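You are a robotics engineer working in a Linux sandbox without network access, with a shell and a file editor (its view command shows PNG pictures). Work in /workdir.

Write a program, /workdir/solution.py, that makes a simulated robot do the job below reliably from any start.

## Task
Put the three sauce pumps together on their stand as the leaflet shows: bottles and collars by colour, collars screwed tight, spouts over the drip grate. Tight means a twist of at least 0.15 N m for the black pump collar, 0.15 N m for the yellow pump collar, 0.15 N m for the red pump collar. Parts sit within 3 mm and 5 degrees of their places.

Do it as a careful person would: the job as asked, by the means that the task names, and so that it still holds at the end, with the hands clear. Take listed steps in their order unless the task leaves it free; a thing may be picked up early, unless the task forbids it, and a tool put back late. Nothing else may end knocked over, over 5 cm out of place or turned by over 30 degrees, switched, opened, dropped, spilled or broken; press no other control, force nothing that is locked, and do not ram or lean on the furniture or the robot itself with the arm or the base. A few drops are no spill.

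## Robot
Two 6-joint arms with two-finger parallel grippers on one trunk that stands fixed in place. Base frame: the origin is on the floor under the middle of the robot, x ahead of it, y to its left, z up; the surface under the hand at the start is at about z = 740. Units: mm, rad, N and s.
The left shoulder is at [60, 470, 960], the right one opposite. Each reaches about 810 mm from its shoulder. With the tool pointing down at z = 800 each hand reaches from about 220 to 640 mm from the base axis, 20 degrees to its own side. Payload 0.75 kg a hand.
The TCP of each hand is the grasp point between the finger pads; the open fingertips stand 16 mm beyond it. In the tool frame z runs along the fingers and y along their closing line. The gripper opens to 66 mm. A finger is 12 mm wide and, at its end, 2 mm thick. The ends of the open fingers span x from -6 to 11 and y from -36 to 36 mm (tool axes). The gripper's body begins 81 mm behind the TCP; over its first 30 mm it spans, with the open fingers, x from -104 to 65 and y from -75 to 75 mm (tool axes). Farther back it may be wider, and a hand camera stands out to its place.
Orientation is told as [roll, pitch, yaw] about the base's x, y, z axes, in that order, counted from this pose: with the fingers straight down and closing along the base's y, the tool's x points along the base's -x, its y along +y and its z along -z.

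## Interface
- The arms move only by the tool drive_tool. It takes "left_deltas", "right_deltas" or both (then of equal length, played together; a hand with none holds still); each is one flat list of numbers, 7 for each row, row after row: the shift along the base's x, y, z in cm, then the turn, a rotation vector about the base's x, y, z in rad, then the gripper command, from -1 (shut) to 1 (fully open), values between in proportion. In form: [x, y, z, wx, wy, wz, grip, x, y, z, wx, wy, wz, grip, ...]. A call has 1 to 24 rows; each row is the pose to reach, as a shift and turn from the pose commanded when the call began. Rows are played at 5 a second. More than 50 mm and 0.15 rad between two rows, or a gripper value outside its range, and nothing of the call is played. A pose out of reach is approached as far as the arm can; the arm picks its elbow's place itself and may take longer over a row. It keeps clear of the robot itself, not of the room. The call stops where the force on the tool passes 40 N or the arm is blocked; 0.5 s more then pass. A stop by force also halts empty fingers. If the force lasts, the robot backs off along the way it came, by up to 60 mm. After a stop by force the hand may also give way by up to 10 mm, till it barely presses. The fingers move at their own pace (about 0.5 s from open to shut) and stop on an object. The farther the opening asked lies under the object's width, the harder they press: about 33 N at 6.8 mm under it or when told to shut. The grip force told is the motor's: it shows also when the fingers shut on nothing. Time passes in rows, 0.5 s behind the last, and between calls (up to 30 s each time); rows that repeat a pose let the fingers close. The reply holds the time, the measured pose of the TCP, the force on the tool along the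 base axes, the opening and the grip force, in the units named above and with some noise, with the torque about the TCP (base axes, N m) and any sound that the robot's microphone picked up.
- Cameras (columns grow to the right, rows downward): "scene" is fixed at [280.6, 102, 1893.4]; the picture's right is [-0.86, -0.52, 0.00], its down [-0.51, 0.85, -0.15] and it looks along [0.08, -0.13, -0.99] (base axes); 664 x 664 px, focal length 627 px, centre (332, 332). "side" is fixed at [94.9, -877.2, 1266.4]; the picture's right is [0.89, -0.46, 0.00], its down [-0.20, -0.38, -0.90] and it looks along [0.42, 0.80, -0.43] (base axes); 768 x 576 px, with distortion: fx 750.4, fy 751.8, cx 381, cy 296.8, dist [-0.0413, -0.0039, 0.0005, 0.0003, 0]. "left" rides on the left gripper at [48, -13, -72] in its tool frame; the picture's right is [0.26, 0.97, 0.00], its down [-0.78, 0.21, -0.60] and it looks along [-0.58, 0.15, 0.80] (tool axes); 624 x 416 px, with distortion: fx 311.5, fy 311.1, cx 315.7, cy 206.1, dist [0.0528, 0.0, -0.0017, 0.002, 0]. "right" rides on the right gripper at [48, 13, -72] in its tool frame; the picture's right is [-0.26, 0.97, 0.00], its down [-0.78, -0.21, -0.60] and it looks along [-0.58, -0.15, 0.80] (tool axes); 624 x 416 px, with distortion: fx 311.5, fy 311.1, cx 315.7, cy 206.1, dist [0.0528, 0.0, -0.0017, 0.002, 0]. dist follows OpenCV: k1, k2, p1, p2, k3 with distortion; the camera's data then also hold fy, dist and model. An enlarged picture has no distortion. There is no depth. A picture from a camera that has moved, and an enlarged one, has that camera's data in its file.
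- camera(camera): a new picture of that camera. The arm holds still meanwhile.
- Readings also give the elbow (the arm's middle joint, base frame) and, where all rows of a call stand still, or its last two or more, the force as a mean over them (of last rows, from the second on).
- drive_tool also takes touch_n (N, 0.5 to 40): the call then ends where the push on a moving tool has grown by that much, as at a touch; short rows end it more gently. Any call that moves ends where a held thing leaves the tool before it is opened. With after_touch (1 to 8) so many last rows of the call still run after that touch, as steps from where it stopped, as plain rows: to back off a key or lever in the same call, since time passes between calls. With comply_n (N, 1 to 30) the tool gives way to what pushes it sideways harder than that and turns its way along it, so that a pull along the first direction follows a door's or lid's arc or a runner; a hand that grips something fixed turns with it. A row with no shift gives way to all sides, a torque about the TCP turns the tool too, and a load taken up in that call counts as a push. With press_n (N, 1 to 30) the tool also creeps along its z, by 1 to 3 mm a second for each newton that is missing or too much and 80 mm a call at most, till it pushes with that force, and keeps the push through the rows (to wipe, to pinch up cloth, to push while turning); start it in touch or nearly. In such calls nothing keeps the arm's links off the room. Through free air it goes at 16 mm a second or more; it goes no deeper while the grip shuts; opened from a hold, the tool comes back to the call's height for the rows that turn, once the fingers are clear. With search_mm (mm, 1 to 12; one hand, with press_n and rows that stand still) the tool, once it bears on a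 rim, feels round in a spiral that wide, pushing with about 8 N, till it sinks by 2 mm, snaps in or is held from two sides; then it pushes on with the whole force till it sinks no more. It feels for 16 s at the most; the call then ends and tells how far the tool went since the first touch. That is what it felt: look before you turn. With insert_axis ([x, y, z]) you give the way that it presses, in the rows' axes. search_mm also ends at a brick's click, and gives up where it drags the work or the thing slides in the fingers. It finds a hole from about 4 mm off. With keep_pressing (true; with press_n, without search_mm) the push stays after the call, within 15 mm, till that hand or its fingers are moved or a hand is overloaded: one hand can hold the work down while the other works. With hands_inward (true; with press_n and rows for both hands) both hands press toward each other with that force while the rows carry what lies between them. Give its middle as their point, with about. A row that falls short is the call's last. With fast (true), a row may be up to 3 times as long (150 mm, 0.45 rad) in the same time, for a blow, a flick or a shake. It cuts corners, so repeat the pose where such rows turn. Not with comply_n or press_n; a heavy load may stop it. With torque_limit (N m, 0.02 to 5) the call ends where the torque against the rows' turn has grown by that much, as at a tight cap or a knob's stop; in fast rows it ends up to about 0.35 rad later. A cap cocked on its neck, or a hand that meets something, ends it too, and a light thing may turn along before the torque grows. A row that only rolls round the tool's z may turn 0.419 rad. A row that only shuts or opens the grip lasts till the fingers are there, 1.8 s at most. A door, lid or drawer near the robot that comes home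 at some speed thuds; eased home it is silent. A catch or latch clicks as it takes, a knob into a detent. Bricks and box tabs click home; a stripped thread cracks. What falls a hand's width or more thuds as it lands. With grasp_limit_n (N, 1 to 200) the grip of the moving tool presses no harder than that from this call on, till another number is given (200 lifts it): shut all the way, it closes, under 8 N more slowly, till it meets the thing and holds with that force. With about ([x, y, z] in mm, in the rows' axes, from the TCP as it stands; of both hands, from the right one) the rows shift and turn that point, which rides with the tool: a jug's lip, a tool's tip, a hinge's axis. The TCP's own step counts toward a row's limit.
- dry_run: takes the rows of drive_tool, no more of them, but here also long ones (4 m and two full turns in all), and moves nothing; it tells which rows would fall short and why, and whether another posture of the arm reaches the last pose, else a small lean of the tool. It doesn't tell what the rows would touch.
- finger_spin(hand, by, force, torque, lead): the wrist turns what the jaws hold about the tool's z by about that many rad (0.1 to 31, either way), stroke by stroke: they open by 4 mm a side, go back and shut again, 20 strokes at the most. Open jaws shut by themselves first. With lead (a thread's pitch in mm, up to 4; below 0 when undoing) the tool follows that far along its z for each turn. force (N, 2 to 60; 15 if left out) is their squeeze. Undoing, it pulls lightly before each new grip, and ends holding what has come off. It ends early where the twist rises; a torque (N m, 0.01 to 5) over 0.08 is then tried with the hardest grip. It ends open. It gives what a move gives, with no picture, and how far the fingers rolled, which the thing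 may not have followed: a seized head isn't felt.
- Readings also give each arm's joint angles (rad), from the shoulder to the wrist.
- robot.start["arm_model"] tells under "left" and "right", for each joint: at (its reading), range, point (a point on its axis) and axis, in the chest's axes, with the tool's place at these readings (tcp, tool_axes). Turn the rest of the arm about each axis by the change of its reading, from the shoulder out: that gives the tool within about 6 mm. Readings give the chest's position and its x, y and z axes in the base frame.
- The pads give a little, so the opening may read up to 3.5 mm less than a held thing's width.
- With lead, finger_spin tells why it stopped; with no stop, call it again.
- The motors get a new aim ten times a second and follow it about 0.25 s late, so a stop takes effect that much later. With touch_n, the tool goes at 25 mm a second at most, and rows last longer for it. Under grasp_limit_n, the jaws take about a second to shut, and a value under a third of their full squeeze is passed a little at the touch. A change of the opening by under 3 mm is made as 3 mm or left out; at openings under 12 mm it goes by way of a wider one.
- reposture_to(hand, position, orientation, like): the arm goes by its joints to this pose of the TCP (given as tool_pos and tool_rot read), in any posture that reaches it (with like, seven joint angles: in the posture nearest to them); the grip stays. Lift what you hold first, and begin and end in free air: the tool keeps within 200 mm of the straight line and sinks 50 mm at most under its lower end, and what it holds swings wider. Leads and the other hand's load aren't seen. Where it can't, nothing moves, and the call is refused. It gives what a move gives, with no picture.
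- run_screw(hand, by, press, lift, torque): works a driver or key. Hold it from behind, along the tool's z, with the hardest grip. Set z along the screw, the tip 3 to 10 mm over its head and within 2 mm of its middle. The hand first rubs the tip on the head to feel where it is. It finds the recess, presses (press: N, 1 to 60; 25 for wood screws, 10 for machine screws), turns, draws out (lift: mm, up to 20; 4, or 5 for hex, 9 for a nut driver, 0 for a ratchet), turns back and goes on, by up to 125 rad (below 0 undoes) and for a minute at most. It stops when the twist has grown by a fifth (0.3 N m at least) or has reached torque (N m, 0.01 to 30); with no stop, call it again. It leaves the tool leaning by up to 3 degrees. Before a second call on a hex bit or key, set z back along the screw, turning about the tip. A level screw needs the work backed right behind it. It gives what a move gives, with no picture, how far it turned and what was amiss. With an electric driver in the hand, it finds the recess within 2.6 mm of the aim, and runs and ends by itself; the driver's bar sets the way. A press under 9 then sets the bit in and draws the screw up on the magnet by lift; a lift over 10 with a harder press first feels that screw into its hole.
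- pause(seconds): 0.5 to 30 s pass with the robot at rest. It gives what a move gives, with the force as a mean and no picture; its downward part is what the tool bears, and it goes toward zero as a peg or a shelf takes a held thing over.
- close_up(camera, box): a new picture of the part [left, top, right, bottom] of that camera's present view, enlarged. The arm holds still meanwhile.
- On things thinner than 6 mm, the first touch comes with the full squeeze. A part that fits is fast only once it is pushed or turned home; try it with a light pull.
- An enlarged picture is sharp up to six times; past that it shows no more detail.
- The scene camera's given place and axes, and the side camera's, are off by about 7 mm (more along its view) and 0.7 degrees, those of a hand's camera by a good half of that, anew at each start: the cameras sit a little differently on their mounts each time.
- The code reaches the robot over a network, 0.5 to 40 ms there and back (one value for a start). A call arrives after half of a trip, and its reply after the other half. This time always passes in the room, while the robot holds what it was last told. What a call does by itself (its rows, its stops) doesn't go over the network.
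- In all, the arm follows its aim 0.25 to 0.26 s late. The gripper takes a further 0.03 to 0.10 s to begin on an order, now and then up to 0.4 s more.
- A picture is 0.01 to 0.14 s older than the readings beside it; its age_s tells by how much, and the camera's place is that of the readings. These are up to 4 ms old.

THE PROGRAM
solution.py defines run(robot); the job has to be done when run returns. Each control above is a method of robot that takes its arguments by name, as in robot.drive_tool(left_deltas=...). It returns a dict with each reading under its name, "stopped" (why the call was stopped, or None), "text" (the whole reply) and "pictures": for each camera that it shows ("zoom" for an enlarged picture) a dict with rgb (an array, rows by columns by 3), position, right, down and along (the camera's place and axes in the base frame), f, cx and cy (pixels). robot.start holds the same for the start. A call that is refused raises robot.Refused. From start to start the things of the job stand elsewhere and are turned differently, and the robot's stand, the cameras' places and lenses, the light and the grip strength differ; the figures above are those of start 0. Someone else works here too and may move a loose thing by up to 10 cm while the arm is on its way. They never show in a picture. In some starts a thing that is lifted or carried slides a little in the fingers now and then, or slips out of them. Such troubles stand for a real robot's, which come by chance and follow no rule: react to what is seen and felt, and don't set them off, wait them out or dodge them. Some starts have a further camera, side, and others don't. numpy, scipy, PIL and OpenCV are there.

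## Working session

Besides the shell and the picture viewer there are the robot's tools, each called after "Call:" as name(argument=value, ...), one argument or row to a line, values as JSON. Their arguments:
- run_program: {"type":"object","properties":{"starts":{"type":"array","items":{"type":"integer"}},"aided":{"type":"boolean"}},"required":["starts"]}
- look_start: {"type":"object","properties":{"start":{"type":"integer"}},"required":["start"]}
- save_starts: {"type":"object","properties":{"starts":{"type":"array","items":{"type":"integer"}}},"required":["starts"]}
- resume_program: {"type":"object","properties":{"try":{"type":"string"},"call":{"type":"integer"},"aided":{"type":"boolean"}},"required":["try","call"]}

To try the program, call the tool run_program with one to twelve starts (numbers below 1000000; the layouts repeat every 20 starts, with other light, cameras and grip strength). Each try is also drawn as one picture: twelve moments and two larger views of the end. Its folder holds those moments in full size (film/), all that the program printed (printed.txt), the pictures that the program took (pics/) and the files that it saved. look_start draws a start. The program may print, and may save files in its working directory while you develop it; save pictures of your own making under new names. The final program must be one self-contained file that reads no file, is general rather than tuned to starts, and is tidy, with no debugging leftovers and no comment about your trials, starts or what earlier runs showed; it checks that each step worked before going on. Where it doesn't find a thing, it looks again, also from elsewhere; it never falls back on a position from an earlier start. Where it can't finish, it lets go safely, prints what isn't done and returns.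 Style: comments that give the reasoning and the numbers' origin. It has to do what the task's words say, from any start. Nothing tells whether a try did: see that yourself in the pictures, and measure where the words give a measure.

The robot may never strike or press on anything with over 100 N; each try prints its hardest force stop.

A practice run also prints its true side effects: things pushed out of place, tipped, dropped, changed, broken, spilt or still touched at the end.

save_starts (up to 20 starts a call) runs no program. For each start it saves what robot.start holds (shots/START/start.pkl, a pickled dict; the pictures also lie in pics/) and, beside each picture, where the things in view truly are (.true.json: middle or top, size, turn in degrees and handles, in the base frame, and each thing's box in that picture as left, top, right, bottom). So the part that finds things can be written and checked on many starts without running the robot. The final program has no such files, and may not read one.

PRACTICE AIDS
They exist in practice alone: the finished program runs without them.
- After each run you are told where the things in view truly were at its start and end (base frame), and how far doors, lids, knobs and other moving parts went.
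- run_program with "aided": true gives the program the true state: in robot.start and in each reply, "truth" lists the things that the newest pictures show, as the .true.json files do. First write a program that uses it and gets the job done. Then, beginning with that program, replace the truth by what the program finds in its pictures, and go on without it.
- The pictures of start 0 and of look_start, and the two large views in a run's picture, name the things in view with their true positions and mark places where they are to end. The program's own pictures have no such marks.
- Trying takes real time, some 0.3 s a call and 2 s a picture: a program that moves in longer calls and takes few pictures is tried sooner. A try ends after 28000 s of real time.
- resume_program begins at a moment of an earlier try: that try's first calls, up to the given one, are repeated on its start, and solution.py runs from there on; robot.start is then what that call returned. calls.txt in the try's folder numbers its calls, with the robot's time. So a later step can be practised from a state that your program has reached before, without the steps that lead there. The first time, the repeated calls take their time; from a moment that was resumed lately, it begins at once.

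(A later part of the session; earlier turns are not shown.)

```bash
cd /workdir; cat src/d_arm.py; cat dev/devtools.py; cat dev/strip.py
```

```text
# ---------------------------------------------------------------------------
# Moving an arm
# ---------------------------------------------------------------------------

OPEN, EMPTY = 66.0, 0.6  # the widest opening, and the most that fingers shut on nothing read
TRACE = []


class Arm:
    """One arm. Poses given to it and told by it are true ones: the calibration supplies the
    offsets between the motors' readings and the links, and the place of the hand's camera.
    What error is left is put down to the shoulder's place, and corrected at each close look."""

    def __init__(self, robot, hand):
        self.robot, self.hand = robot, hand
        self.base = self.base_at_stand = SHOULDER[hand]
        self.offsets = np.zeros(6)
        self.read(robot.start)
        self.lag = np.zeros(6)  # command minus reading, joint by joint,
        self.sure = 0           # and for how many more calls that may be trusted
        self.way = np.zeros(6)  # the side to which each joint's play is taken up
        self.opening = OPEN     # the opening asked for
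        self.load = None        # the thing in the fingers,
        self.grasp = None       # the tool's pose in its frame,
        self.held = 0.0         # and the opening read on it
        self.lens = Picture.of(robot.start["pictures"][hand], told_pose(robot.start["pictures"][hand]))
        self.told_mount = inverse(forward(self.base, self.motors)) @ self.lens.T
        self.mount = self.told_mount
        self.aim = np.zeros(6), np.eye(3)  # a posture, and the turn that its last picture needed

    def read(self, reply):
        """The tool's place is told more finely than the joints, so the two are merged."""
        hand = self.hand
        q = np.array(reply[hand + "_joint angles"], float)[[0, 1, 3, 4, 5, 6]] * MIRROR[hand]
        told = pose(reply[hand + "_tool_pos"], Rotation.from_euler("xyz", reply[hand + "_tool_rot"]).as_matrix() @ DOWN)
        self.motors = self.motors_for(told, q)
        self.width = reply[hand + "_width"]
        self.reply = reply

    def motors_for(self, told, q):
        weight = np.r_[[10.0] * 3, [1000.0] * 3]  # one over the steps of 0.1 mm and 1 mrad
        A = np.vstack([jacobian(q) * weight[:, None], 300 * np.eye(6)])
        b = np.r_[gap(forward(SHOULDER[self.hand], q), told) * weight, np.zeros(6)]
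        return q + np.linalg.lstsq(A, b, rcond=None)[0]

    @property
    def q(self):
        return self.motors + self.offsets

    @property
    def tool(self):
        return forward(self.base, self.q)

    @property
    def carried(self):
        return self.tool @ inverse(self.grasp)

    def body(self, q=None, opening=None):
        """The shapes and poses of the forearm, the gripper and its load."""
        forearm, tool = links(self.base, self.q if q is None else q)
        load = [(self.load.shape, tool @ inverse(self.grasp))] if self.load else []
        return [(ARM_TUBE, forearm), *gripper(tool, self.width if opening is None else opening), *load]

    def play(self, q):
        """By how much the command leads a joint that has moved backward and forward, as measured
        with small steps in many postures. The shoulder's share grows with the reach that it bears,
        and the wrist sags with the lever of the hand's weight, which acts 110 mm behind the TCP."""
        reach, levers = norm(apply(forward(0, q), Z * -100)[:2]), jacobian(q, Z * -110)[2] * [0, 0, 0, 1, 1, 0]
        return ([[-3, -5 - 0.081 * reach, -12.5, -2.5, -4, -2.5], [3, 5.5 - 0.0195 * reach, 0, 2.5, 1.5, 3]] + 0.08 * levers) / 1000

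    def commands(self, path):
        """The motor commands that take the links through these joint vectors. A row that taking
        up the play would make too long (50 mm, 0.15 rad) is split."""
        lag, before, out = self.lag, self.q, [self.motors + self.lag]
        for q in path:
            back, ahead = self.play(q)
            # A step of under 1.5 mrad does not call for all of the play to be taken up.
            share = np.clip(np.abs(q - before) / 0.0015, 0, 1) ** 2
            lag = lag + share * (np.where(q > before, ahead, back) - lag)
            command, before = q - self.offsets + lag, q
            step = gap(forward(0, out[-1]), forward(0, command))
            out += list(np.linspace(out[-1], command, 2 + int(max(norm(step[:3]) / 47, norm(step[3:]) / 0.14)))[1:])
        return out[1:]

    def rows(self, commands):
        start = forward(0, self.motors + self.lag)
        steps = [gap(start, forward(0, q)) for q in commands]
        return [float(v) for step in steps for v in (*step[:3] / 10, *step[3:], np.clip(2 * self.opening / OPEN - 1, -1, 1))]

    def played(self, reply, last_command):
        """Book a call. Where it ended early, the command rests about where the arm does."""
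        self.read(reply)
        if reply["stopped"] or "out of reach" in reply["text"] or np.abs(last_command - self.motors).max() > 0.15:
            self.lag, self.sure = np.zeros(6), 0
        else:
            self.lag, self.sure = last_command - self.motors, max(self.sure - 1, 0)

    def make_sure(self):
        """Rows count from the command, which no reading tells, and so their small errors add up.
        A move to a given pose fixes it. In free air only."""
        if not self.sure:
            command = self.motors + self.lag
            told = forward(SHOULDER[self.hand], command)
            with contextlib.suppress(self.robot.Refused):
                reply = self.robot.reposture_to(hand=self.hand, position=told[:3, 3].tolist(),
                                                orientation=Rotation.from_matrix(told[:3, :3] @ DOWN).as_euler("xyz").tolist(),
                                                like=np.insert(self.motors * MIRROR[self.hand], 2, 0).tolist())
                self.sure = 30
                note("  resync", self.hand, np.subtract(reply[self.hand + "_tool_pos"], self.reply[self.hand + "_tool_pos"]), self.lag * 1000)
                self.played(reply, command)

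    def drive(self, commands, opening=None, **options):
        """Play motor commands in calls of up to 24 rows."""
        self.opening = self.opening if opening is None else opening
        for first in range(0, len(commands), 24):
            part = commands[first:first + 24]
            reply = self.robot.drive_tool(**{self.hand + "_deltas": self.rows(part)}, **options)
            self.played(reply, part[-1])
            self.heed(reply)

    def heed(self, reply):
        if self.load and self.width < self.held - 2.5:
            self.held = self.width
            raise Trouble(f"the {self.load.name} has slipped: the fingers are at {self.width} mm")
        if reply["stopped"] or "out of reach" in reply["text"]:
            raise Trouble(reply["stopped"] or f"the {self.hand} arm fell short")

    def spaced(self, corners, pace=1.0):
        """Joint vectors along these corners, spaced for rows: at most 38 mm and 0.11 rad, which
        leaves room under the limits for the play to be taken up, and with shorter steps at both
        ends so that the soft arm does not swing."""
        dense = [self.q]
        for q in corners:
            dense += list(np.linspace(dense[-1], q, 2 + int(np.abs(q - dense[-1]).max() / 0.1))[1:])
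        tools = [forward(0, q) for q in dense]
        length = [0.0]
        for i in range(1, len(dense)):
            step = gap(tools[i - 1], tools[i])
            length.append(length[-1] + 1e-9 + max(norm(step[:3]) / 38, norm(step[3:]) / 0.11,
                                                  np.abs(dense[i] - dense[i - 1]).max() / 0.22) / pace)
        total = length[-1]
        if total < 0.4:
            return [dense[-1]]
        middle = np.linspace(0, total, 1 + int(np.ceil(total)))
        at = np.r_[middle[1] * 0.35, middle[1:-1], total - middle[1] * 0.35, total]
        return list(np.column_stack([np.interp(at, length, column) for column in np.transpose(dense)]))

    def follow(self, corners, pace=1.0, opening=None, **options):
        path = [self.q, *self.spaced(corners, pace)]
        self.way = np.sign(path[-1] - path[-2]) * (np.abs(path[-1] - path[-2]) > 0.001)
        self.drive(self.commands(path[1:]), opening, **options)

    def line(self, T, start=None):
        """Joint vectors along the straight way to T; None where the arm cannot follow it."""
        q = self.q if start is None else start
        origin = forward(self.base, q)
        step = gap(origin, T)
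        count = 1 + int(max(norm(step[:3]) / 15, norm(step[3:]) / 0.1))
        path = []
        for i in range(1, count + 1):
            before, q = q, posture_near(self.base, nudged(origin, step * i / count), q)
            if not workable(q, -0.03) or np.abs(q - before).max() > 0.6:
                return None
            path.append(q)
        return path

    def straight(self, T, pace=1.0, opening=None, **options):
        path = self.line(T)
        if path is None:
            raise Trouble(f"the {self.hand} arm cannot go straight to {np.round(T[:3, 3])}")
        self.follow(path, pace, opening, **options)

    def nudge(self, step, rows=1):
        """Move the command by a small step, leaving the play as it is taken up."""
        command = self.motors + self.lag
        self.drive(self.reached(0, [nudged(forward(0, command), step * k / rows) for k in range(1, rows + 1)], command))

    def wiggle(self, shifts, turns=0.0):
        """Go through these small shifts, and turns about the vertical, from where the tool is, a row for each."""
        tools = [nudged(self.tool, np.r_[shift, Z * turn]) for shift, turn in zip(shifts, np.broadcast_to(turns, len(shifts)))]
        self.way = np.zeros(6)
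        self.drive(self.commands(self.reached(self.base, tools, self.q)))

    def reached(self, base, tools, like):
        path = posture_near(base, np.array(tools), like)
        if np.isnan(path).any():
            raise Trouble(f"the {self.hand} arm is at the end of its reach")
        return list(path)

    def relax(self):
        """Put the command in the middle of the play. The arm stays where it is; but at the play's
        edge it would press on, and would sag by a centimetre as soon as it was shaken."""
        self.way = np.zeros(6)
        self.drive([self.motors + self.play(self.q).mean(0)])

    def rise(self, height):
        """Up by the shoulder alone, which the arm can do even at the end of its reach."""
        self.follow([self.q - np.eye(6)[1] * height / norm((self.tool[:3, 3] - self.base)[:2])], pace=0.4)

    def lift(self, height):
        if path := self.line(shifted(self.tool, Z * height)):
            self.follow(path, pace=0.4)
        else:
            self.rise(height)

    def roll(self, to):
        """Turn the last joint alone, for which a row may be 0.419 rad long."""
        command, by = self.motors + self.lag, to - self.q[5]
        self.drive([command + np.eye(6)[5] * a for a in np.linspace(0, by, 2 + int(abs(by) / 0.4))[1:]])

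    @property
    def pressing(self):
        """How far (mm) the command leads the tool beyond the joints' play; each mm presses with about 2 N."""
        return jacobian(self.q)[:3] @ (self.lag - np.clip(self.lag, *self.play(self.q)))

    @property
    def borne(self):
        return self.reply[self.hand + "_wrist_force"][2]

    def inch(self, shift, point, way, stride):
        """A small step of a point of the tool: this shift, and a stride along the way. Turning
        the shoulder or the elbow back jolts the tool, so the stride is varied to avoid that.
        A joint that must turn back has most of its play taken up first."""
        weight = np.r_[1, 1, 1, 100, 100, 100]
        J = jacobian(self.q, point) * weight[:, None]
        strides = stride * np.array([1, 1.3, 0.7, 1.6, 2])
        steps = (shift + np.outer(strides, np.r_[way, 0, 0, 0])) * weight @ np.linalg.solve(J.T @ J + 10 * np.eye(6), J.T).T
        turnings = (np.sign(steps) != self.way) & (np.abs(steps) * norm(J, axis=0) > 0.2)
        best = (turnings @ [0, 3, 1, 0, 0, 0]).argmin()
        step, turning, (back, ahead) = steps[best], turnings[best], self.play(self.q)
        change = step + turning * 0.85 * (np.where(step > 0, ahead, back) - self.lag)
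        self.way = np.where(turning, np.sign(step), self.way)
        rows = 1 + int(norm(J @ change) / 12)
        self.drive(list(self.motors + self.lag + np.linspace(0, 1, rows + 1)[1:, None] * change))

    def close_in(self, T, point=(0, 0, 0), way=-Z, stride=2.5, touch=0.0):
        """Inch along a way till the tool is at T, steering a point of it onto the line that leads there.
        Each call is carried out to about 0.4 mm, anew every time, so only part of a miss is corrected.
        It ends early where something holds the tool back, and tells how far was left to go. The play
        is uncertain by 4 mm, so that is heeded sooner in the last stretch (touch), where it is expected.
        Near its base the arm is stiff, and the force tells sooner; friction reads as up to 7 N of it."""
        limit = 7 + np.clip(self.pressing @ way, 0, 8)
        for step in range(60):
            miss = gap(self.tool @ pose(point), T @ pose(point))
            left = miss[:3] @ way
            TRACE.append(np.r_[-miss, self.q, self.lag, self.way, self.borne, self.pressing @ way])
            if left < 0.7 or self.pressing @ way > (3 if left < touch else limit) or (step and self.borne > 14):
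                break
            aside, turn = miss[:3] - left * way, miss[3:] * np.clip(norm(miss[3:]) / 0.015, 0, 0.7)
            self.inch(np.r_[aside * np.clip(norm(aside) / 1.5, 0.5, 0.85), turn], point, way, min(left, stride))
        return left

    def grip(self, opening, **options):
        self.drive([self.motors + self.lag], opening, **options)

    def picture(self, centre=None, half=None):
        """The hand camera's whole view, or an enlargement that shows half (mm) about a point."""
        self.lens.T = self.tool @ self.mount
        shot = self.robot.close_up(camera=self.hand, box=self.lens.box(centre, half))["pictures"]["zoom"]
        # The arm creeps a little between calls; the picture's own pose tells where it was.
        motors = self.motors_for(told_pose(shot) @ inverse(self.told_mount), self.motors)
        self.lag, self.motors = self.lag + self.motors - motors, motors
        picture = Picture.of(shot, self.tool @ self.mount, fingers(self.tool, self.width))
        picture.motors, picture.hand = motors, self.hand
        return picture


def follow_together(moves):
    """Both arms go through their joint vectors at once; moves maps each arm to its corners."""
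    plans = {arm: arm.commands(arm.spaced(corners)) for arm, corners in moves.items()}
    count = max(map(len, plans.values())) + 1
    plans = {arm: plan + plan[-1:] * (count - len(plan)) for arm, plan in plans.items()}
    for first in range(0, count, 24):
        parts = {arm: plan[first:first + 24] for arm, plan in plans.items()}
        reply = next(iter(moves)).robot.drive_tool(**{arm.hand + "_deltas": arm.rows(part) for arm, part in parts.items()})
        for arm, part in parts.items():
            arm.played(reply, part[-1])
        for arm in parts:
            arm.heed(reply)


def parked(hand):
    """Folded and turned outward, where the arm hides nothing on the table from the scene camera."""
    return np.array([1.3 * SIDE[hand], -0.4, 1.95, 0.0, 1.59, 0.0])


# ---- dev only ----
import pickle, time, os, sys
class Rec:
    """Wraps the robot: logs calls, times and truth."""
    def __init__(self, robot):
        self._r=robot; self.start=robot.start; self.Refused=robot.Refused; self.n=0; self.log=open('trace.txt','a'); self.t=robot.start.get('t',0); self.truth=robot.start.get('truth')
    def __getattr__(self,name):
        f=getattr(self._r,name)
        def call(**kw):
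            self.n+=1
            r=f(**kw)
            self.t=r.get('t',self.t)
            if r.get('truth'): self.truth=r['truth']
            extra=[l for l in r['text'].split('\n') if not l.startswith(('left_','right_','t:','chest','left joints allow','right joints allow'))]
            opts={k:(v if not k.endswith('deltas') else len(v)//7) for k,v in kw.items() if k not in('box','like','orientation')}
            hs=[h for h in SIDE if h+'_deltas' in kw or kw.get('hand')==h]
            st=' '.join(f"{h[0]}:{r[h+'_tool_pos']} F{r[h+'_wrist_force']} w{r[h+'_width']}" for h in hs if h+'_tool_pos' in r)
            self.log.write(f"#{self.n} t{self.t} {name} {opts} {st} {r['stopped'] or ''} {extra if name not in ('camera','close_up') else ''}\n"); self.log.flush()
            return r
        return call
def plain(o):
    if isinstance(o,Picture): return {'__pic__':{k:plain(v) for k,v in o.__dict__.items() if k in ('T','focal','centre','rgb','size','motors','tool','hand','width','hands')}}
    if isinstance(o,dict): return {k:plain(v) for k,v in o.items()}
    if isinstance(o,(list,tuple)): return [plain(v) for v in o]
    return o
def unplain(o):
    if isinstance(o,dict) and '__pic__' in o:
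        p=Picture.__new__(Picture); p.__dict__.update(o['__pic__']); p.blockers=[]; p.stripes={}; p.known=[]; p.covered=[]; p.white=None
        if hasattr(p,'K'): p.focal=p.K[0,0]; p.centre=p.K[:2,2]-.5+(.5*p.focal/311.5 if hasattr(p,'hand') else 0)
        if hasattr(p,'tool'): p.blockers=fingers(p.tool,p.width)
        return p
    if isinstance(o,dict): return {k:unplain(v) for k,v in o.items()}
    if isinstance(o,list): return [unplain(v) for v in o]
    return o
def save(name,obj):
    pickle.dump(plain(obj),open(name+'.pkl','wb'))
def load(f): return unplain(pickle.load(open(f,'rb')))
def cal_state(scene,arms): return dict(scene=scene.whole.T,**{h:(a.offsets,a.mount,a.told_mount) for h,a in arms.items()})
np.set_printoptions(precision=2,suppress=True,linewidth=170)

_log=None; _shown=0; _robot=None
def note(*words):
    global _log
    if _log is None: _log=open('log.txt','a')
    print(f"[{_robot.n if _robot else 0} t{_robot.t if _robot else 0:.0f} c{time.process_time():.0f}]",*words,file=_log,flush=True)
def drawn(P,items,count=900):
    im=np.uint8(255*(P.rgb/255)**.8)
    for k,(s,T) in enumerate(items):
        pts,_=P.outline(s,T,[o for j,o in enumerate(items) if j!=k],count if k==0 else count//2)
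        for u in P.pixels(pts): im[int(np.clip(round(u[1]),0,im.shape[0]-1)),int(np.clip(round(u[0]),0,im.shape[1]-1))]=(0,255,0) if k==0 else (0,200,255)
    return im
def show(name,pictures,shapes):
    global _shown
    _shown+=1; os.makedirs('show',exist_ok=True); tag=f'show/{_robot.n if _robot else 0:04d}_{name}'
    cv2.imwrite(tag+'.jpg',np.hstack([drawn(P,shapes) for P in pictures])[:,:,::-1],[cv2.IMWRITE_JPEG_QUALITY,90])
    pickle.dump(dict(pics=[(cv2.imencode('.png',P.rgb)[1],P.focal,P.centre,P.T,[(ALLSHAPES.index(s),T) for s,T in P.blockers]) for P in pictures],
                     shapes=[(ALLSHAPES.index(s),T) for s,T in shapes if s in ALLSHAPES],
                     world=[(ALLSHAPES.index(s),T) for s,T in _robot.job.world.shapes()] if _robot else []),open(tag+'.pkl','wb'))
KINDS=[STAND,GUTTER,GRATE,BOTTLE,BARREL,SPRING,COLLAR,HEAD,BOARD,RACK,LEAFLET]
ALLSHAPES=[k.shape for k in KINDS]+FINGERS+[PALM,ARM_TUBE]+[k.landmark for k in KINDS]+[FLANGE]
def unshow(f):
    d=pickle.load(open(f,'rb')); g=lambda l:[(ALLSHAPES[i],T) for i,T in l]
    return [Picture(cv2.imdecode(b,1),f,c,T,g(bl)) for b,f,c,T,bl in d['pics']],g(d['shapes']),g(d['world'])
def checkpoint(job,name,**extra):
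    w=job.world; os.makedirs('state',exist_ok=True)
    arms={h:{k:(w.things.index(v) if isinstance(v,Thing) else v) for k,v in a.__dict__.items() if k not in('robot','lens','reply')} for h,a in job.arms.items()}
    things=[{k:(bool(v) if k=='view' else v) for k,v in t.__dict__.items() if k not in('kind','shape')} for t in w.things]
    lens={h:(a.lens.focal,a.lens.centre,a.lens.size) for h,a in job.arms.items()}
    W=job.scene.whole
    pickle.dump(dict(arms=arms,things=things,lens=lens,front=w.front,scene=(W.focal,W.centre,W.size,W.T),extra=extra,truth=_robot.truth),open(f'state/{_robot.n:04d}_{name}.pkl','wb'))
    note('CHECKPOINT',name,_robot.n)
def restore(robot,f):
    d=pickle.load(open(f,'rb')); job=Job.__new__(Job); job.robot=robot
    blank=lambda f,c,size,T: Picture(np.zeros((size[1],size[0],3),np.uint8),f,c,T)
    job.scene=SceneCamera.__new__(SceneCamera); job.scene.robot=robot; job.scene.whole=blank(*d['scene'])
    job.world=w=World(job.scene,d['things'][0]['T']); w.front=d['front']; w.stood=d['things'][1]['T']
    for t,s in zip(w.things,d['things']):
        t.__dict__.update({k:v for k,v in s.items() if k!='tint'})
        if 'turned' not in s:
            t.done=t.fitted and (t.kind is not HEAD or s.get('done',False))
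            if not s.get('view'): t.score=0
    job.arms={}
    for h,s in d['arms'].items():
        a=job.arms[h]=Arm.__new__(Arm); a.__dict__.update(s); a.robot=robot; a.sure=s.get('sure',False); a.way=s.get('way',np.zeros(6)); a.held=s.get('held',0.0); a.lens=blank(*d['lens'][h],np.eye(4))
        a.load=None if a.load is None else w.things[a.load]
    job.planner=Planner(w,job.arms)
    return job,d['extra']
def begin(robot,state=None):
    global _robot
    _robot=robot=Rec(robot)
    if state:
        robot.n=int(os.path.basename(state)[:4]); job,extra=restore(robot,state)
    else: job,extra=Job(robot),{}
    robot.job=job
    return job,extra

_note=note
def verdict(job):
    r=job.robot.camera(camera='scene')
    if r.get('truth'): pickle.dump(r['truth'],open('end.pkl','wb'))
def note(*words):
    if words and words[0]=='TROUBLE':
        import traceback
        if not isinstance(words[2],Trouble): words+=(traceback.format_exc(),)
        else: words+=([f.name for f in traceback.extract_tb(words[2].__traceback__)][1:],)
    if words and words[0] in('sight','check') and _robot and _robot.truth:
        w=_robot.job.world; t={}
        S=[i for i in _robot.truth if i['name']=='sauce stand']
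        key=words[1].split()[-1]
        if S: _robot.S=S[0]
        S=getattr(_robot,'S',None)
        if S:
            near=[i for i in _robot.truth if key in i['name'] and norm(np.subtract(i['centre'],S['centre'])[:2])<150]
            words+=('TRUE',[(np.round(rz(-rad(S['yaw']))@(np.subtract(i['centre'],[*S['centre'][:2],740])),1).tolist(),i['yaw']-S['yaw'],i['tilt']) for i in near],)
    _note(*words)
import glob,re
s=''.join(open(f).read() for f in sorted(glob.glob('/workdir/src/*.py')))
s=re.sub(r'def (note|show|checkpoint)\(.*\):\n    pass\n\n\n','',s)
s=re.sub(r'(?m)^ *(note\(|show\(|checkpoint\(|TRACE).*\n','',s)
print(s,end='')
```

```bash
cd /workdir; cat src/h_handling.py
```

```text
# ---------------------------------------------------------------------------
# Finding, taking and setting down loose things
# ---------------------------------------------------------------------------

def note(*words):
    pass


def show(name, pictures, shapes):
    pass


def checkpoint(job, name, **extra):
    pass


SPIN_REACH = 580.0  # from the shoulder's axis; the kinematics give 595 mm for a hand straight over a neck
ELBOW_ROOM = Shape([lathe((-1, 90), (1, 90))])


def untwisted(kind, T, like):
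    """A round thing's pose, with the turn about its axis taken from another."""
    return T if kind.symmetry else pose(T[:3, 3], frame(T[:3, 2], like[:3, 0]))


class Handler:
    def __init__(self, robot):
        self.robot = robot
        self.arms = {hand: Arm(robot, hand) for hand in SIDE}
        self.scene = SceneCamera(robot)
        self.world = self.planner = None

    def prepare(self):
        follow_together({arm: [parked(hand)] for hand, arm in self.arms.items()})
        calibration = Calibration(self.scene, self.arms)
        calibration.run()
        self.world = World(self.scene, calibration.leaflet())
        self.planner = Planner(self.world, self.arms)
        follow_together({arm: [parked(hand)] for hand, arm in self.arms.items()})

    def take_stock(self):
        """Find everything. The leaflet leaves the hands' heights open by a few mm; the stand's block settles them."""
        self.survey()
        for arm in self.arms.values():
            self.look_at(self.world.stand, [arm])
            arm.base_at_stand = arm.base

    def survey(self):
        self.planner.park(*self.arms.values())
        self.world.survey(self.scene.tiles(*EVERYWHERE), [arm.load for arm in self.arms.values()])
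        note("survey", " ".join(f"{t.name}:{'-' if t.T is None else round(float(t.score), 2)}" for t in self.world.things[1:] if not t.fitted))

    def look_around(self, thing):
        """Seek a thing that the scene camera does not show with the hands' cameras, field by field."""
        world, kind = self.world, thing.kind
        fields = [np.array([x, y, TABLE]) for x in (320, 520, 720) for y in range(-500, 600, 200)]
        for field in sorted(fields, key=lambda field: norm(field[:2] - thing.zone.mean(0))):
            arm = self.arms["left" if field[1] > 0 else "right"]
            q, _ = self.planner.viewpoint(arm, field + block((-70, 70), (-70, 70), [10]), 280, 0.3)
            if q is not None:
                self.planner.travel(arm, q)
                views = [from_above([picture], field[:2] - 230, field[:2] + 230, scale) for picture in [arm.picture(field, 140)] for scale in (2.0, 1.0)]
                world.find(views, [thing], field[:2] + [[-110], [110]], [*kind.rests, *kind.odd_rests], 0.33)
                note("look around", field, thing.T is not None and (thing.middle, thing.score))
                if thing.T is not None:
                    thing.score = 0.0
                    return
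        world.doubted.clear()
        raise Trouble(f"no {thing.name} is in sight")

    def in_the_way(self, looker, *but):
        """All that may hide something from this hand's camera, except its own fingers."""
        loads = [arm.load for arm in self.arms.values()]
        held = [(arm.load.shape, arm.carried) for arm in self.arms.values() if arm.load and arm.load not in but]
        return self.world.shapes(*loads, *but) + held + self.planner.other(looker).body()[:4]

    def registered(self, looker, hosts, mouth, point, half):
        """A picture, moved along with the arm that took it so that the hosts are where it shows
        them; None if it does not show them. The cameras point up to a degree off; that turn is
        kept for the next picture from nearly the same posture."""
        picture = looker.picture(point, half)
        q, R = looker.aim
        moved = min(np.abs(looker.q - q).max() / 0.3, 1) ** 0.5
        picture.move(turn_about(mouth, R if moved < 1 else np.eye(3)))
        for host in hosts:
            shape, others, first = host.kind.landmark, self.in_the_way(looker, host), host is hosts[0]
            if first:
                T = fit(shape, host.T, [picture], freedom(0.5 + 2.5 * moved, 0.002 + 0.01 * moved), others)
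            else:
                T = polish(shape, host.T, [picture], freedom([0.5, 0.5, 0.2], 0.0005), others, (1.0, 0.7, 0.5, 0.4))
            score, M = picture.agreement(shape, T, others), host.T @ inverse(T)
            note("  register", looker.hand, host.name, round(score, 2), apply(M, mouth) - mouth, rotvec(M[:3, :3]) * 57)
            if first and score < 0.25:
                show("unregistered", [picture], [(shape, T)])
                return None
            if score >= 0.25:
                picture.move(M)
                looker.base = looker.base + apply(M, mouth) - mouth
        looker.base_at_stand = looker.base
        looker.aim = looker.q, picture.T[:3, :3] @ (looker.tool @ looker.mount)[:3, :3].T
        return picture

    def miss(self, thing):
        self.world.doubted.append((thing.kind, thing.middle))
        thing.lose()
        raise Trouble(f"the {thing.name} is not where it was seen")

    def look_at(self, thing, arms):
        """Find how a loose thing lies by close pictures from two sides, or three if these leave doubt
        (for the stand, which lies flat, one does), all taken by the hand that has the best first view."""
        world, planner, shape = self.world, self.planner, thing.kind.landmark
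        middle, pictures, score = world.low_middle(thing), [], 0.0
        marks = apply(thing.T, shape.core[:12]) + middle - thing.middle
        # What lies on a fitted bottle or on the stand is measured against that.
        hosts = [host for host in (*[world.fitted(BOTTLE, pump) for pump in POCKETS], world.stand)
                 if host and host is not thing and clearance([(shape, thing.T)], [(host.shape, host.T)], 5, 0) < 5][:1]
        for slant in 0.55, 0.7, 0.2:
            sights = [unit(middle - picture.eye) for picture in pictures]
            q, _, arm = min([(*planner.viewpoint(arm, marks, 130 + shape.radius, slant, unlike=sights, but=thing), arm) for arm in arms],
                            key=lambda view: view[1])
            if q is None:
                raise Trouble(f"no hand can get a close look at the {thing.name}")
            planner.travel(arm, q)
            registered = hosts and self.registered(arm, hosts, middle, middle, max(shape.radius + 25, 65))
            pictures.append(registered or arm.picture(middle, shape.radius + 25))
            arms, others = [arm], world.shapes(thing) + planner.other(arm).body()
            if thing is world.stand:
                score, T = matched(STAND, thing.T, pictures, freedom([4, 4, 3], [0.003, 0.003, 0.03]), others)
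            elif len(pictures) > 1:
                score, T = world.identify(thing, pictures, others)
            if score > 0.33:
                break
        note("look", thing.name, arm.hand, len(pictures), round(score, 2), apply(T, shape.middle), T[:3, 2], gap(thing.T, T) * [1, 1, 1, 57, 57, 57])
        show("look", pictures, [(shape, T)])
        if score < 0.2:
            self.miss(thing)
        # The hand's frame is tied to the scene camera's here, so that what lies around is where the hand
        # expects it. Of a difference in height, more than half comes from the depth in the close views.
        off, thing.score = world.tie(thing, T) if thing.score else (np.zeros(3), 0.0)
        note("  tie", off, round(thing.score, 2), arm.base - SHOULDER[arm.hand])
        if thing.score < 0.25 or norm(off) > 11:  # then all that is known is that it is not sunk into its support
            sunk = (world.rested(thing, T, T[:3, 3] + 1e6 * Z) - T)[2, 3]
            off, thing.score = Z * sunk * (0 < sunk < 10 and not hosts), 0.0
        own = np.clip(arm.base + off * [1, 1, 1 if thing is world.stand else 0.4] - SHOULDER[arm.hand], -9, 9) + SHOULDER[arm.hand] - arm.base
        arm.base, T = arm.base + own, shifted(T, own * [1, 1, 0] + off * Z)
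        for picture in pictures:
            picture.move(pose(own))
        if thing is not world.stand:
            thing.T, thing.guesses = levelled(thing.kind, T), [T]
        return pictures

    def recheck(self, arm, thing, earlier):
        """A last look, from where the hand goes in: there it errs as it will at the grasp. The
        earlier pictures, if they are this hand's, add the depth."""
        kind, earlier = thing.kind, [picture for picture in earlier if picture.hand == arm.hand]
        picture = arm.picture(thing.middle, kind.shape.radius + 18)
        others = self.world.shapes(thing) + self.planner.other(arm).body()
        spread = looseness(kind, thing.T, [2, 2, 1.5] if earlier else [4, 4, 2], 1.0)
        score, T = matched(kind, thing.T, [picture], spread, others)
        if kind in LONG:
            score = min(score, picture.agreement(kind.token, T, others))
        note("recheck", thing.name, round(score, 2), gap(thing.T, T) * [1, 1, 1, 57, 57, 57])
        show("recheck", [picture], [(kind.landmark, T)])
        if score < 0.18:
            self.miss(thing)
        T = polish(kind.landmark, T, [picture, *earlier], spread, others, doubt=1.0)
        note("  both", gap(thing.T, T) * [1, 1, 1, 57, 57, 57])
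        thing.T = untwisted(kind, T, thing.T)

    def take(self, plan, pictures):
        arm, thing = plan.arm, plan.thing
        tool = thing.T @ plan.entry
        note("take", thing.name, arm.hand, "cost", round(plan.cost, 2), "tool", tool[:3, 3], tool[:3, 2], "grasp", plan.grasp[:3, 3], plan.opening, round(norm(gap(plan.entry, plan.grasp)[3:]), 2))
        arm.opening = plan.opening
        self.planner.travel(arm, posture(arm.base, backed(tool, APPROACH)))
        self.recheck(arm, thing, pictures)
        tool = thing.T @ plan.entry
        arm.straight(backed(tool, 14), pace=0.4)
        left = arm.close_in(tool, TIP, tool[:3, 2], stride=3)
        note("  miss", round(left, 1), gap(arm.tool, tool))
        if left > 4:
            self.draw_back(arm)
            thing.lose()
            raise Trouble(f"the fingers are held back {left:.0f} mm before the {thing.name}")
        if left > 0.7:  # fingertips that bear on something would drag as they close
            arm.nudge(np.r_[-(arm.pressing @ tool[:3, 2] + 1) * tool[:3, 2], 0, 0, 0])
        arm.grip(0)
        note("  width", arm.width, "of", plan.width)
        thing.score = 0.0
        # The pads give by 1 to 3.5 mm.
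        if not max(plan.width - 3.6, EMPTY) < arm.width < plan.width + 2.5:
            thing.lose()
            raise Trouble(f"the fingers shut to {arm.width} mm on the {thing.name}, not to {plan.width}")
        # Closing has drawn the thing into the middle between the fingers.
        off = inverse(tool) @ arm.tool
        arm.load, arm.grasp, arm.held = thing, plan.grasp @ shifted(off, -Y * off[1, 3]), arm.width

    def lift(self, arm):
        """Straight up, till what the hand holds is clear of what it lay in."""
        around = self.world.shapes(arm.load)
        arm.lift(next((h for h in APPROACH + 10 * np.arange(10)
                       if clearance([(arm.load.shape, shifted(arm.carried, Z * h))], around, 6) >= 6), APPROACH))

    def let_go(self, arm, sweep=False):
        """Open as wide as there is room, so that no finger drags the thing along, and draw back. In a sweep
        the thing, loose between the fingers, is first pushed to both sides, and drops off a rim that it rests on."""
        thing, width = arm.load, arm.width
        arm.relax()
        thing.loose_at(arm.carried)
        arm.load = None
        if sweep:
            arm.grip(min(width + 6, OPEN), grasp_limit_n=200)
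            arm.wiggle(np.outer([3, 6, 6, 3, 0, -3, -6, -6, -3, 0, 0], unit(arm.tool[:3, 1] * [1, 1, 0])))
        for opening in np.minimum(width + np.array([20, 15, 10]), OPEN):
            if all(self.planner.hand_fits(arm, backed(arm.tool, back), opening, self.world.shapes(thing)) for back in (0, 20, APPROACH)):
                break
        arm.grip(opening, grasp_limit_n=200)
        self.draw_back(arm)

    def draw_back(self, arm):
        if path := arm.line(backed(arm.tool, APPROACH)) or arm.line(backed(arm.tool, 20)):
            arm.follow(path, pace=0.4)

    def set_down(self, arm, target):
        """It may roll or tip over once it is let go, so it is found anew."""
        part = arm.load
        self.planner.travel(arm, posture(arm.base, shifted(target, Z * APPROACH) @ arm.grasp))
        arm.straight(shifted(target, Z * 10) @ arm.grasp, pace=0.4)
        arm.close_in(shifted(target, Z * -4) @ arm.grasp, stride=3, touch=6)
        self.let_go(arm)
        part.lose()
        self.survey()

    def put_aside(self, arm):
        """Set the load down on the table: flat if the hand can, else as it is held."""
        part = arm.load
        part.T = arm.carried
        for rests in part.kind.rests[:part.kind.flat], [part.T[2, :3]]:
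            stops, costs = self.planner.stops(part, rests)
            target = self.planner.best_target(arm, stops, APPROACH, costs)
            if target is not None:
                return self.set_down(arm, target)
        raise Trouble(f"the {part.name} cannot be set down as it is held")

    def regrasp(self, part, targets=None, lift=0, keep_out=(), pictures=None):
        """Lay a part down elsewhere; or first, the one that is in the hand's way."""
        pictures = pictures or self.look_at(part, self.arms.values())
        plan = self.planner.plan_by_table(part, targets, lift, keep_out)
        if plan is None:
            other = self.planner.hindrance(part, keep_out)
            note("hindrance", other.name)
            pictures = self.look_at(other, self.arms.values())
            plan = self.planner.plan_by_table(other, None, 0, [*keep_out, (ELBOW_ROOM, pose(part.middle))])
        if plan is None:
            raise Trouble(f"the {part.name} is hemmed in")
        self.take(plan, pictures)
        self.lift(plan.arm)
        self.set_down(plan.arm, plan.target)
        self.planner.detours += targets is not None

    # -- the stand -----------------------------------------------------------

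    def reach_to_necks(self, T):
        necks = apply(T, [(*at, 0) for at in POCKETS.values()])
        return np.min([norm((necks - arm.base)[:, :2], axis=1) for arm in self.arms.values()], 0).max()

    def corridor(self, T):
        start = self.world.stand.T
        return [(STAND.shape, nudged(start, gap(start, T) * share)) for share in np.linspace(0.2, 1, 5)]

    def left_reaches(self, T, tilt):
        """Whether the hand on whose side the gutter and the grate lie reaches their place at this tilt or less."""
        grasps = GUTTER.grasps()[0]
        tools = T @ pose([0, GUTTER_Y, PLATE]) @ grasps[grasps[:, 2, 2] < -np.cos(tilt)]
        return workable(posture(self.arms["left"].base, tools), 0.12).any()

    def stand_place(self, final):
        """Where to draw the stand, and the parts that lie in its way; None if it can stay. In its final
        place each neck must come under a hand that points straight down, for only so can a collar be spun.
        Before that it matters more that the left hand can put the gutter in. The nearer, the less
        turned and the easier to reach, the better."""
        world, here, places = self.world, self.world.stand.T, []
        too_far, one_handed = (np.inf, 0) if final else (2.5, 6)
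        options = [((too_far if self.reach_to_necks(here) > SPIN_REACH else 0) + one_handed * (not self.left_reaches(here, 0.55)), None, [])]
        if options[0][0] == 0:
            return None, []
        for dx, dy, turn in itertools.product(np.arange(0, -250, -10), np.arange(-150, 151, 10), np.arange(-0.3, 0.31, 0.1)):
            T = nudged(here, [dx, dy, 0, 0, 0, turn])
            reach, overhang = self.reach_to_necks(T), -apply(inverse(world.front) @ T, STAND.shape.corners)[:, 0].min()
            cost = too_far + 0.5 if reach > SPIN_REACH - 8 else max(reach - 555, 0) / 25
            if cost < np.inf and overhang < 40:
                cost += np.hypot(dx, dy) / 100 + 3 * abs(turn) + max(overhang, 0) / 10 + (one_handed + 1) * (not self.left_reaches(T, 0.4))
                places.append((cost, T))
        # A part is to be passed at 12 mm; or if it is nearer already, at a little more than now.
        rooms = {part: 2 + clearance([(part.shape, part.T)], [(STAND.shape, here)], 10, 0)
                 for part in world.parts if part.T is not None and not part.fitted}
        for cost, T in sorted(places, key=lambda place: place[0]):
            if len(options) < 60 and clearance([(STAND.shape, shifted(T, Z))], world.shapes(world.stand, *world.parts), 8, 0) >= 8:
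                blockers = [part for part, room in rooms.items() if clearance([(part.shape, part.T)], self.corridor(T), room, 0) < room]
                options.append((cost + 1.5 * len(blockers) + self.planner.whim(T[:2, 3] / 40), T, blockers))
        cost, T, blockers = min(options, key=lambda option: option[0])
        if cost == np.inf:
            raise Trouble("there is no room for the stand within the hands' reach")
        return T, blockers

    def place_stand(self, final):
        for _ in range(12):
            T, blockers = self.stand_place(final)
            if T is None:
                return
            note("stand to", T[:3, 3], gap(self.world.stand.T, T), self.reach_to_necks(T), [b.name for b in blockers])
            if blockers:
                self.regrasp(blockers[self.planner.mishaps % len(blockers)], keep_out=self.corridor(T))
            else:
                self.draw_stand(T)
        raise Trouble("the stand does not come near enough")

    def draw_stand(self, T):
        """The stand is too heavy to lift, but slides when it is drawn by a wall between its pockets.
        A hand that has to lie flat to reach it may bring it only part of the way."""
        stand, shares = self.world.stand, np.array([1, 0.75, 0.5, 0.3])
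        legs = np.array([nudged(stand.T, gap(stand.T, T) * share) for share in shares])
        plan = self.planner.plan(stand, legs, extra=2 * (shares < 1) + 2 * (1 - shares))
        if plan is None:
            raise Trouble("no hand can draw the stand nearer")
        arm = plan.arm
        self.take(plan, self.look_at(stand, [arm]))
        goal = pose([*plan.target[:2, 3], arm.carried[2, 3]], plan.target[:3, :3]) @ arm.grasp
        arm.straight(goal, pace=0.3)
        for _ in range(3):  # the soft arm stays behind its command by what it takes to draw the stand
            if norm(gap(arm.tool, goal)[:2]) > 4:
                arm.nudge(gap(arm.tool, goal) * [1, 1, 0, 0, 0, 0.5], rows=3)
        note("  drawn", gap(arm.tool, goal))
        self.let_go(arm)
        stand.lose()
        self.survey()
        note("stand at", stand.T[:3, 3], heading(stand.T[:3, 0]), self.reach_to_necks(stand.T))
```

```bash
cd /workdir; ls runs | tail -13; for r in runs/054_*; do echo == $r; grep -a -E "LEVER" $r/log.txt | sed -E 's/\[\(.*\)\] \[/[/' | cut -c1-230 | head -3; done
```

```text
053_start115
054_start120
054_start121
054_start124
054_start126
054_start127
054_start131
054_start132
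054_start133
054_start134
054_start136
054_start138
054_start139
== runs/054_start120
[632 t963 c183] LEVER 0 [('bottle', [-83.0, 23.0, 57.0], 0, -89.0), ('barrel', [-82.0, 23.0, 64.0], 0, -154.0), ('p head', [-83.0, -7.0, 128.0], 4, -90.0)]
[651 t984 c183] LEVER 1 8 25.3 25.3 [('bottle', [-83.0, 22.0, 57.0], 0, -90.0), ('barrel', [-82.0, 22.0, 64.0], 0, -155.0), ('p head', [-83.0, -8.0, 128.0], 4, -89.0)]
[669 t1000 c184] LEVER -1 8 25.2 25.2 [('bottle', [-82.0, 23.0, 57.0], 0, -90.0), ('barrel', [-82.0, 23.0, 64.0], 0, -155.0), ('p head', [-83.0, -7.0, 129.0], 3, -90.0)]
== runs/054_start121
[576 t842 c133] LEVER 0 [('p head', [89.0, -2.0, 128.0], 3, -2.0), ('bottle', [89.0, 29.0, 57.0], 0, 86.0), ('barrel', [88.0, 28.0, 64.0], 0, -117.0)]
[596 t865 c134] LEVER 1 8 25.3 25.3 [('p head', [89.0, -2.0, 128.0], 4, -2.0), ('bottle', [89.0, 29.0, 57.0], 0, 87.0), ('barrel', [88.0, 28.0, 64.0], 0, -116.0)]
[613 t880 c134] LEVER -1 8 25.3 25.3 [('p head', [89.0, -2.0, 129.0], 3, -1.0), ('bottle', [89.0, 30.0, 57.0], 0, 87.0), ('barrel', [88.0, 28.0, 64.0], 0, -116.0)]
== runs/054_start124
[732 t998 c153] LEVER 0 [('bottle', [-85.0, 22.0, 57.0], 0, 176.0), ('p head', [-85.0, -9.0, 128.0], 4, 175.0), ('barrel', [-84.0, 22.0, 64.0], 0, 175.0)]
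[753 t1022 c154] LEVER 1 8 25.5 25.5 [('bottle', [-85.0, 21.0, 57.0], 0, 176.0), ('p head', [-84.0, -10.0, 128.0], 5, 178.0), ('barrel', [-84.0, 21.0, 64.0], 0, 175.0)]
[771 t1038 c154] LEVER -1 8 25.5 25.5 [('bottle', [-84.0, 22.0, 57.0], 0, 176.0), ('p head', [-85.0, -9.0, 128.0], 6, 176.0), ('barrel', [-84.0, 22.0, 64.0], 0, 175.0)]
== runs/054_start126
[695 t958 c174] LEVER 0 [('bottle', [80.0, 37.0, 57.0], 0, -163.0), ('barrel', [80.0, 37.0, 64.0], 0, -78.0), ('p head', [81.0, 6.0, 128.0], 3, 18.0)]
[716 t981 c175] LEVER 1 8 25.3 24.6 [('bottle', [80.0, 37.0, 57.0], 0, -163.0), ('barrel', [80.0, 36.0, 64.0], 0, -78.0), ('p head', [81.0, 6.0, 128.0], 3, 17.0)]
[736 t998 c175] LEVER -1 8 25.3 25.3 [('bottle', [80.0, 37.0, 57.0], 0, -163.0), ('barrel', [80.0, 37.0, 64.0], 0, -78.0), ('p head', [81.0, 7.0, 128.0], 3, 18.0)]
== runs/054_start127
[619 t922 c139] LEVER 0 [('p head', [81.0, -10.0, 128.0], 5, -23.0), ('bottle', [82.0, 21.0, 57.0], 0, 158.0), ('barrel', [82.0, 21.0, 64.0], 0, -173.0)]
[640 t946 c140] LEVER 1 8 24.8 24.2 [('p head', [81.0, -10.0, 128.0], 5, -25.0), ('bottle', [82.0, 20.0, 57.0], 0, 157.0), ('barrel', [83.0, 20.0, 64.0], 0, -173.0)]
[657 t961 c140] LEVER -1 8 25.4 25.4 [('p head', [81.0, -10.0, 128.0], 4, -25.0), ('bottle', [83.0, 21.0, 57.0], 0, 157.0), ('barrel', [83.0, 21.0, 64.0], 0, -173.0)]
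== runs/054_start131
[549 t862 c151] LEVER 0 [('bottle', [86.0, 24.0, 57.0], 0, 177.0), ('barrel', [86.0, 25.0, 64.0], 0, -123.0), ('p head', [86.0, -6.0, 128.0], 3, -93.0)]
[568 t883 c152] LEVER 1 8 25.2 25.2 [('bottle', [85.0, 24.0, 57.0], 0, 177.0), ('barrel', [86.0, 24.0, 64.0], 0, -123.0), ('p head', [85.0, -7.0, 127.0], 5, -94.0)]
[585 t898 c152] LEVER -1 8 25.2 25.2 [('bottle', [86.0, 25.0, 57.0], 0, 177.0), ('barrel', [86.0, 25.0, 64.0], 0, -123.0), ('p head', [85.0, -6.0, 127.0], 6, -94.0)]
== runs/054_start132
[597 t858 c141] LEVER 0 [('barrel', [85.0, 27.0, 64.0], 0, -159.0), ('p head', [85.0, -3.0, 129.0], 3, 18.0), ('bottle', [85.0, 27.0, 57.0], 0, 107.0)]
[613 t878 c142] LEVER failed stopped in row 1 (left hand): the held thing left the tool; the commanded pose is now the measured one
[636 t898 c142] LEVER -1 8 25.2 25.2 [('barrel', [85.0, 27.0, 64.0], 0, -159.0), ('p head', [87.0, -3.0, 129.0], 3, 21.0), ('bottle', [85.0, 28.0, 57.0], 0, 107.0)]
== runs/054_start133
[705 t1058 c163] LEVER 0 [('bottle', [-90.0, 29.0, 57.0], 0, -180.0), ('barrel', [-89.0, 30.0, 64.0], 0, -151.0), ('p head', [-89.0, -1.0, 127.0], 5, -89.0)]
[727 t1081 c164] LEVER 1 8 25.2 25.5 [('bottle', [-90.0, 29.0, 57.0], 0, -180.0), ('barrel', [-90.0, 29.0, 64.0], 0, -151.0), ('p head', [-92.0, -2.0, 127.0], 6, -93.0)]
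[744 t1096 c164] LEVER -1 8 25.2 25.2 [('bottle', [-90.0, 30.0, 57.0], 0, -180.0), ('barrel', [-89.0, 30.0, 64.0], 0, -151.0), ('p head', [-92.0, -1.0, 127.0], 5, -93.0)]
== runs/054_start134
[634 t914 c155] LEVER 0 [('bottle', [-77.0, 25.0, 57.0], 0, -25.0), ('barrel', [-77.0, 24.0, 64.0], 0, 37.0), ('p head', [-78.0, -5.0, 129.0], 3, 154.0)]
[654 t937 c156] LEVER 1 8 25.4 25.1 [('bottle', [-77.0, 25.0, 57.0], 0, -24.0), ('barrel', [-77.0, 24.0, 64.0], 0, 37.0), ('p head', [-77.0, -6.0, 129.0], 3, 155.0)]
[673 t953 c156] LEVER -1 8 25.4 25.4 [('bottle', [-77.0, 25.0, 57.0], 0, -24.0), ('barrel', [-77.0, 25.0, 64.0], 0, 37.0), ('p head', [-76.0, -4.0, 129.0], 2, 157.0)]
== runs/054_start136
[636 t963 c185] LEVER 0 [('barrel', [82.0, 33.0, 64.0], 0, -83.0), ('p head', [82.0, 2.0, 127.0], 5, -1.0), ('bottle', [82.0, 33.0, 57.0], 0, 89.0)]
[659 t988 c186] LEVER 1 8 25.1 25.1 [('barrel', [82.0, 33.0, 64.0], 0, -83.0), ('p head', [79.0, 2.0, 127.0], 5, -5.0), ('bottle', [82.0, 33.0, 57.0], 0, 89.0)]
[680 t1007 c187] LEVER -1 8 24.1 24.1 [('barrel', [82.0, 34.0, 64.0], 0, -83.0), ('p head', [80.0, 3.0, 127.0], 5, -4.0), ('bottle', [82.0, 33.0, 57.0], 0, 89.0)]
== runs/054_start138
[519 t781 c140] LEVER 0 [('barrel', [82.0, 30.0, 64.0], 0, -159.0), ('bottle', [83.0, 31.0, 57.0], 0, -161.0), ('p head', [84.0, 1.0, 129.0], 1, 21.0)]
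[543 t808 c140] LEVER 1 8 25.2 24.1 [('barrel', [82.0, 30.0, 64.0], 0, -158.0), ('bottle', [83.0, 31.0, 57.0], 0, -161.0), ('p head', [85.0, 0.0, 129.0], 3, 23.0)]
[561 t824 c141] LEVER -1 8 25.2 25.2 [('barrel', [82.0, 31.0, 64.0], 0, -158.0), ('bottle', [84.0, 32.0, 57.0], 0, -161.0), ('p head', [86.0, 1.0, 129.0], 3, 24.0)]
== runs/054_start139
[556 t838 c136] LEVER 0 [('barrel', [86.0, 29.0, 64.0], 0, 147.0), ('bottle', [87.0, 29.0, 57.0], 0, -35.0), ('p head', [86.0, -1.0, 129.0], 2, -34.0)]
[574 t860 c137] LEVER 1 8 25.5 25.3 [('barrel', [86.0, 29.0, 64.0], 0, 148.0), ('bottle', [87.0, 29.0, 57.0], 0, -35.0), ('p head', [85.0, -1.0, 129.0], 2, -37.0)]
[588 t872 c137] LEVER -1 8 25.5 25.5 [('barrel', [86.0, 29.0, 64.0], 0, 148.0), ('bottle', [87.0, 29.0, 57.0], 0, -35.0), ('p head', [86.0, -1.0, 129.0], 2, -37.0)]
```

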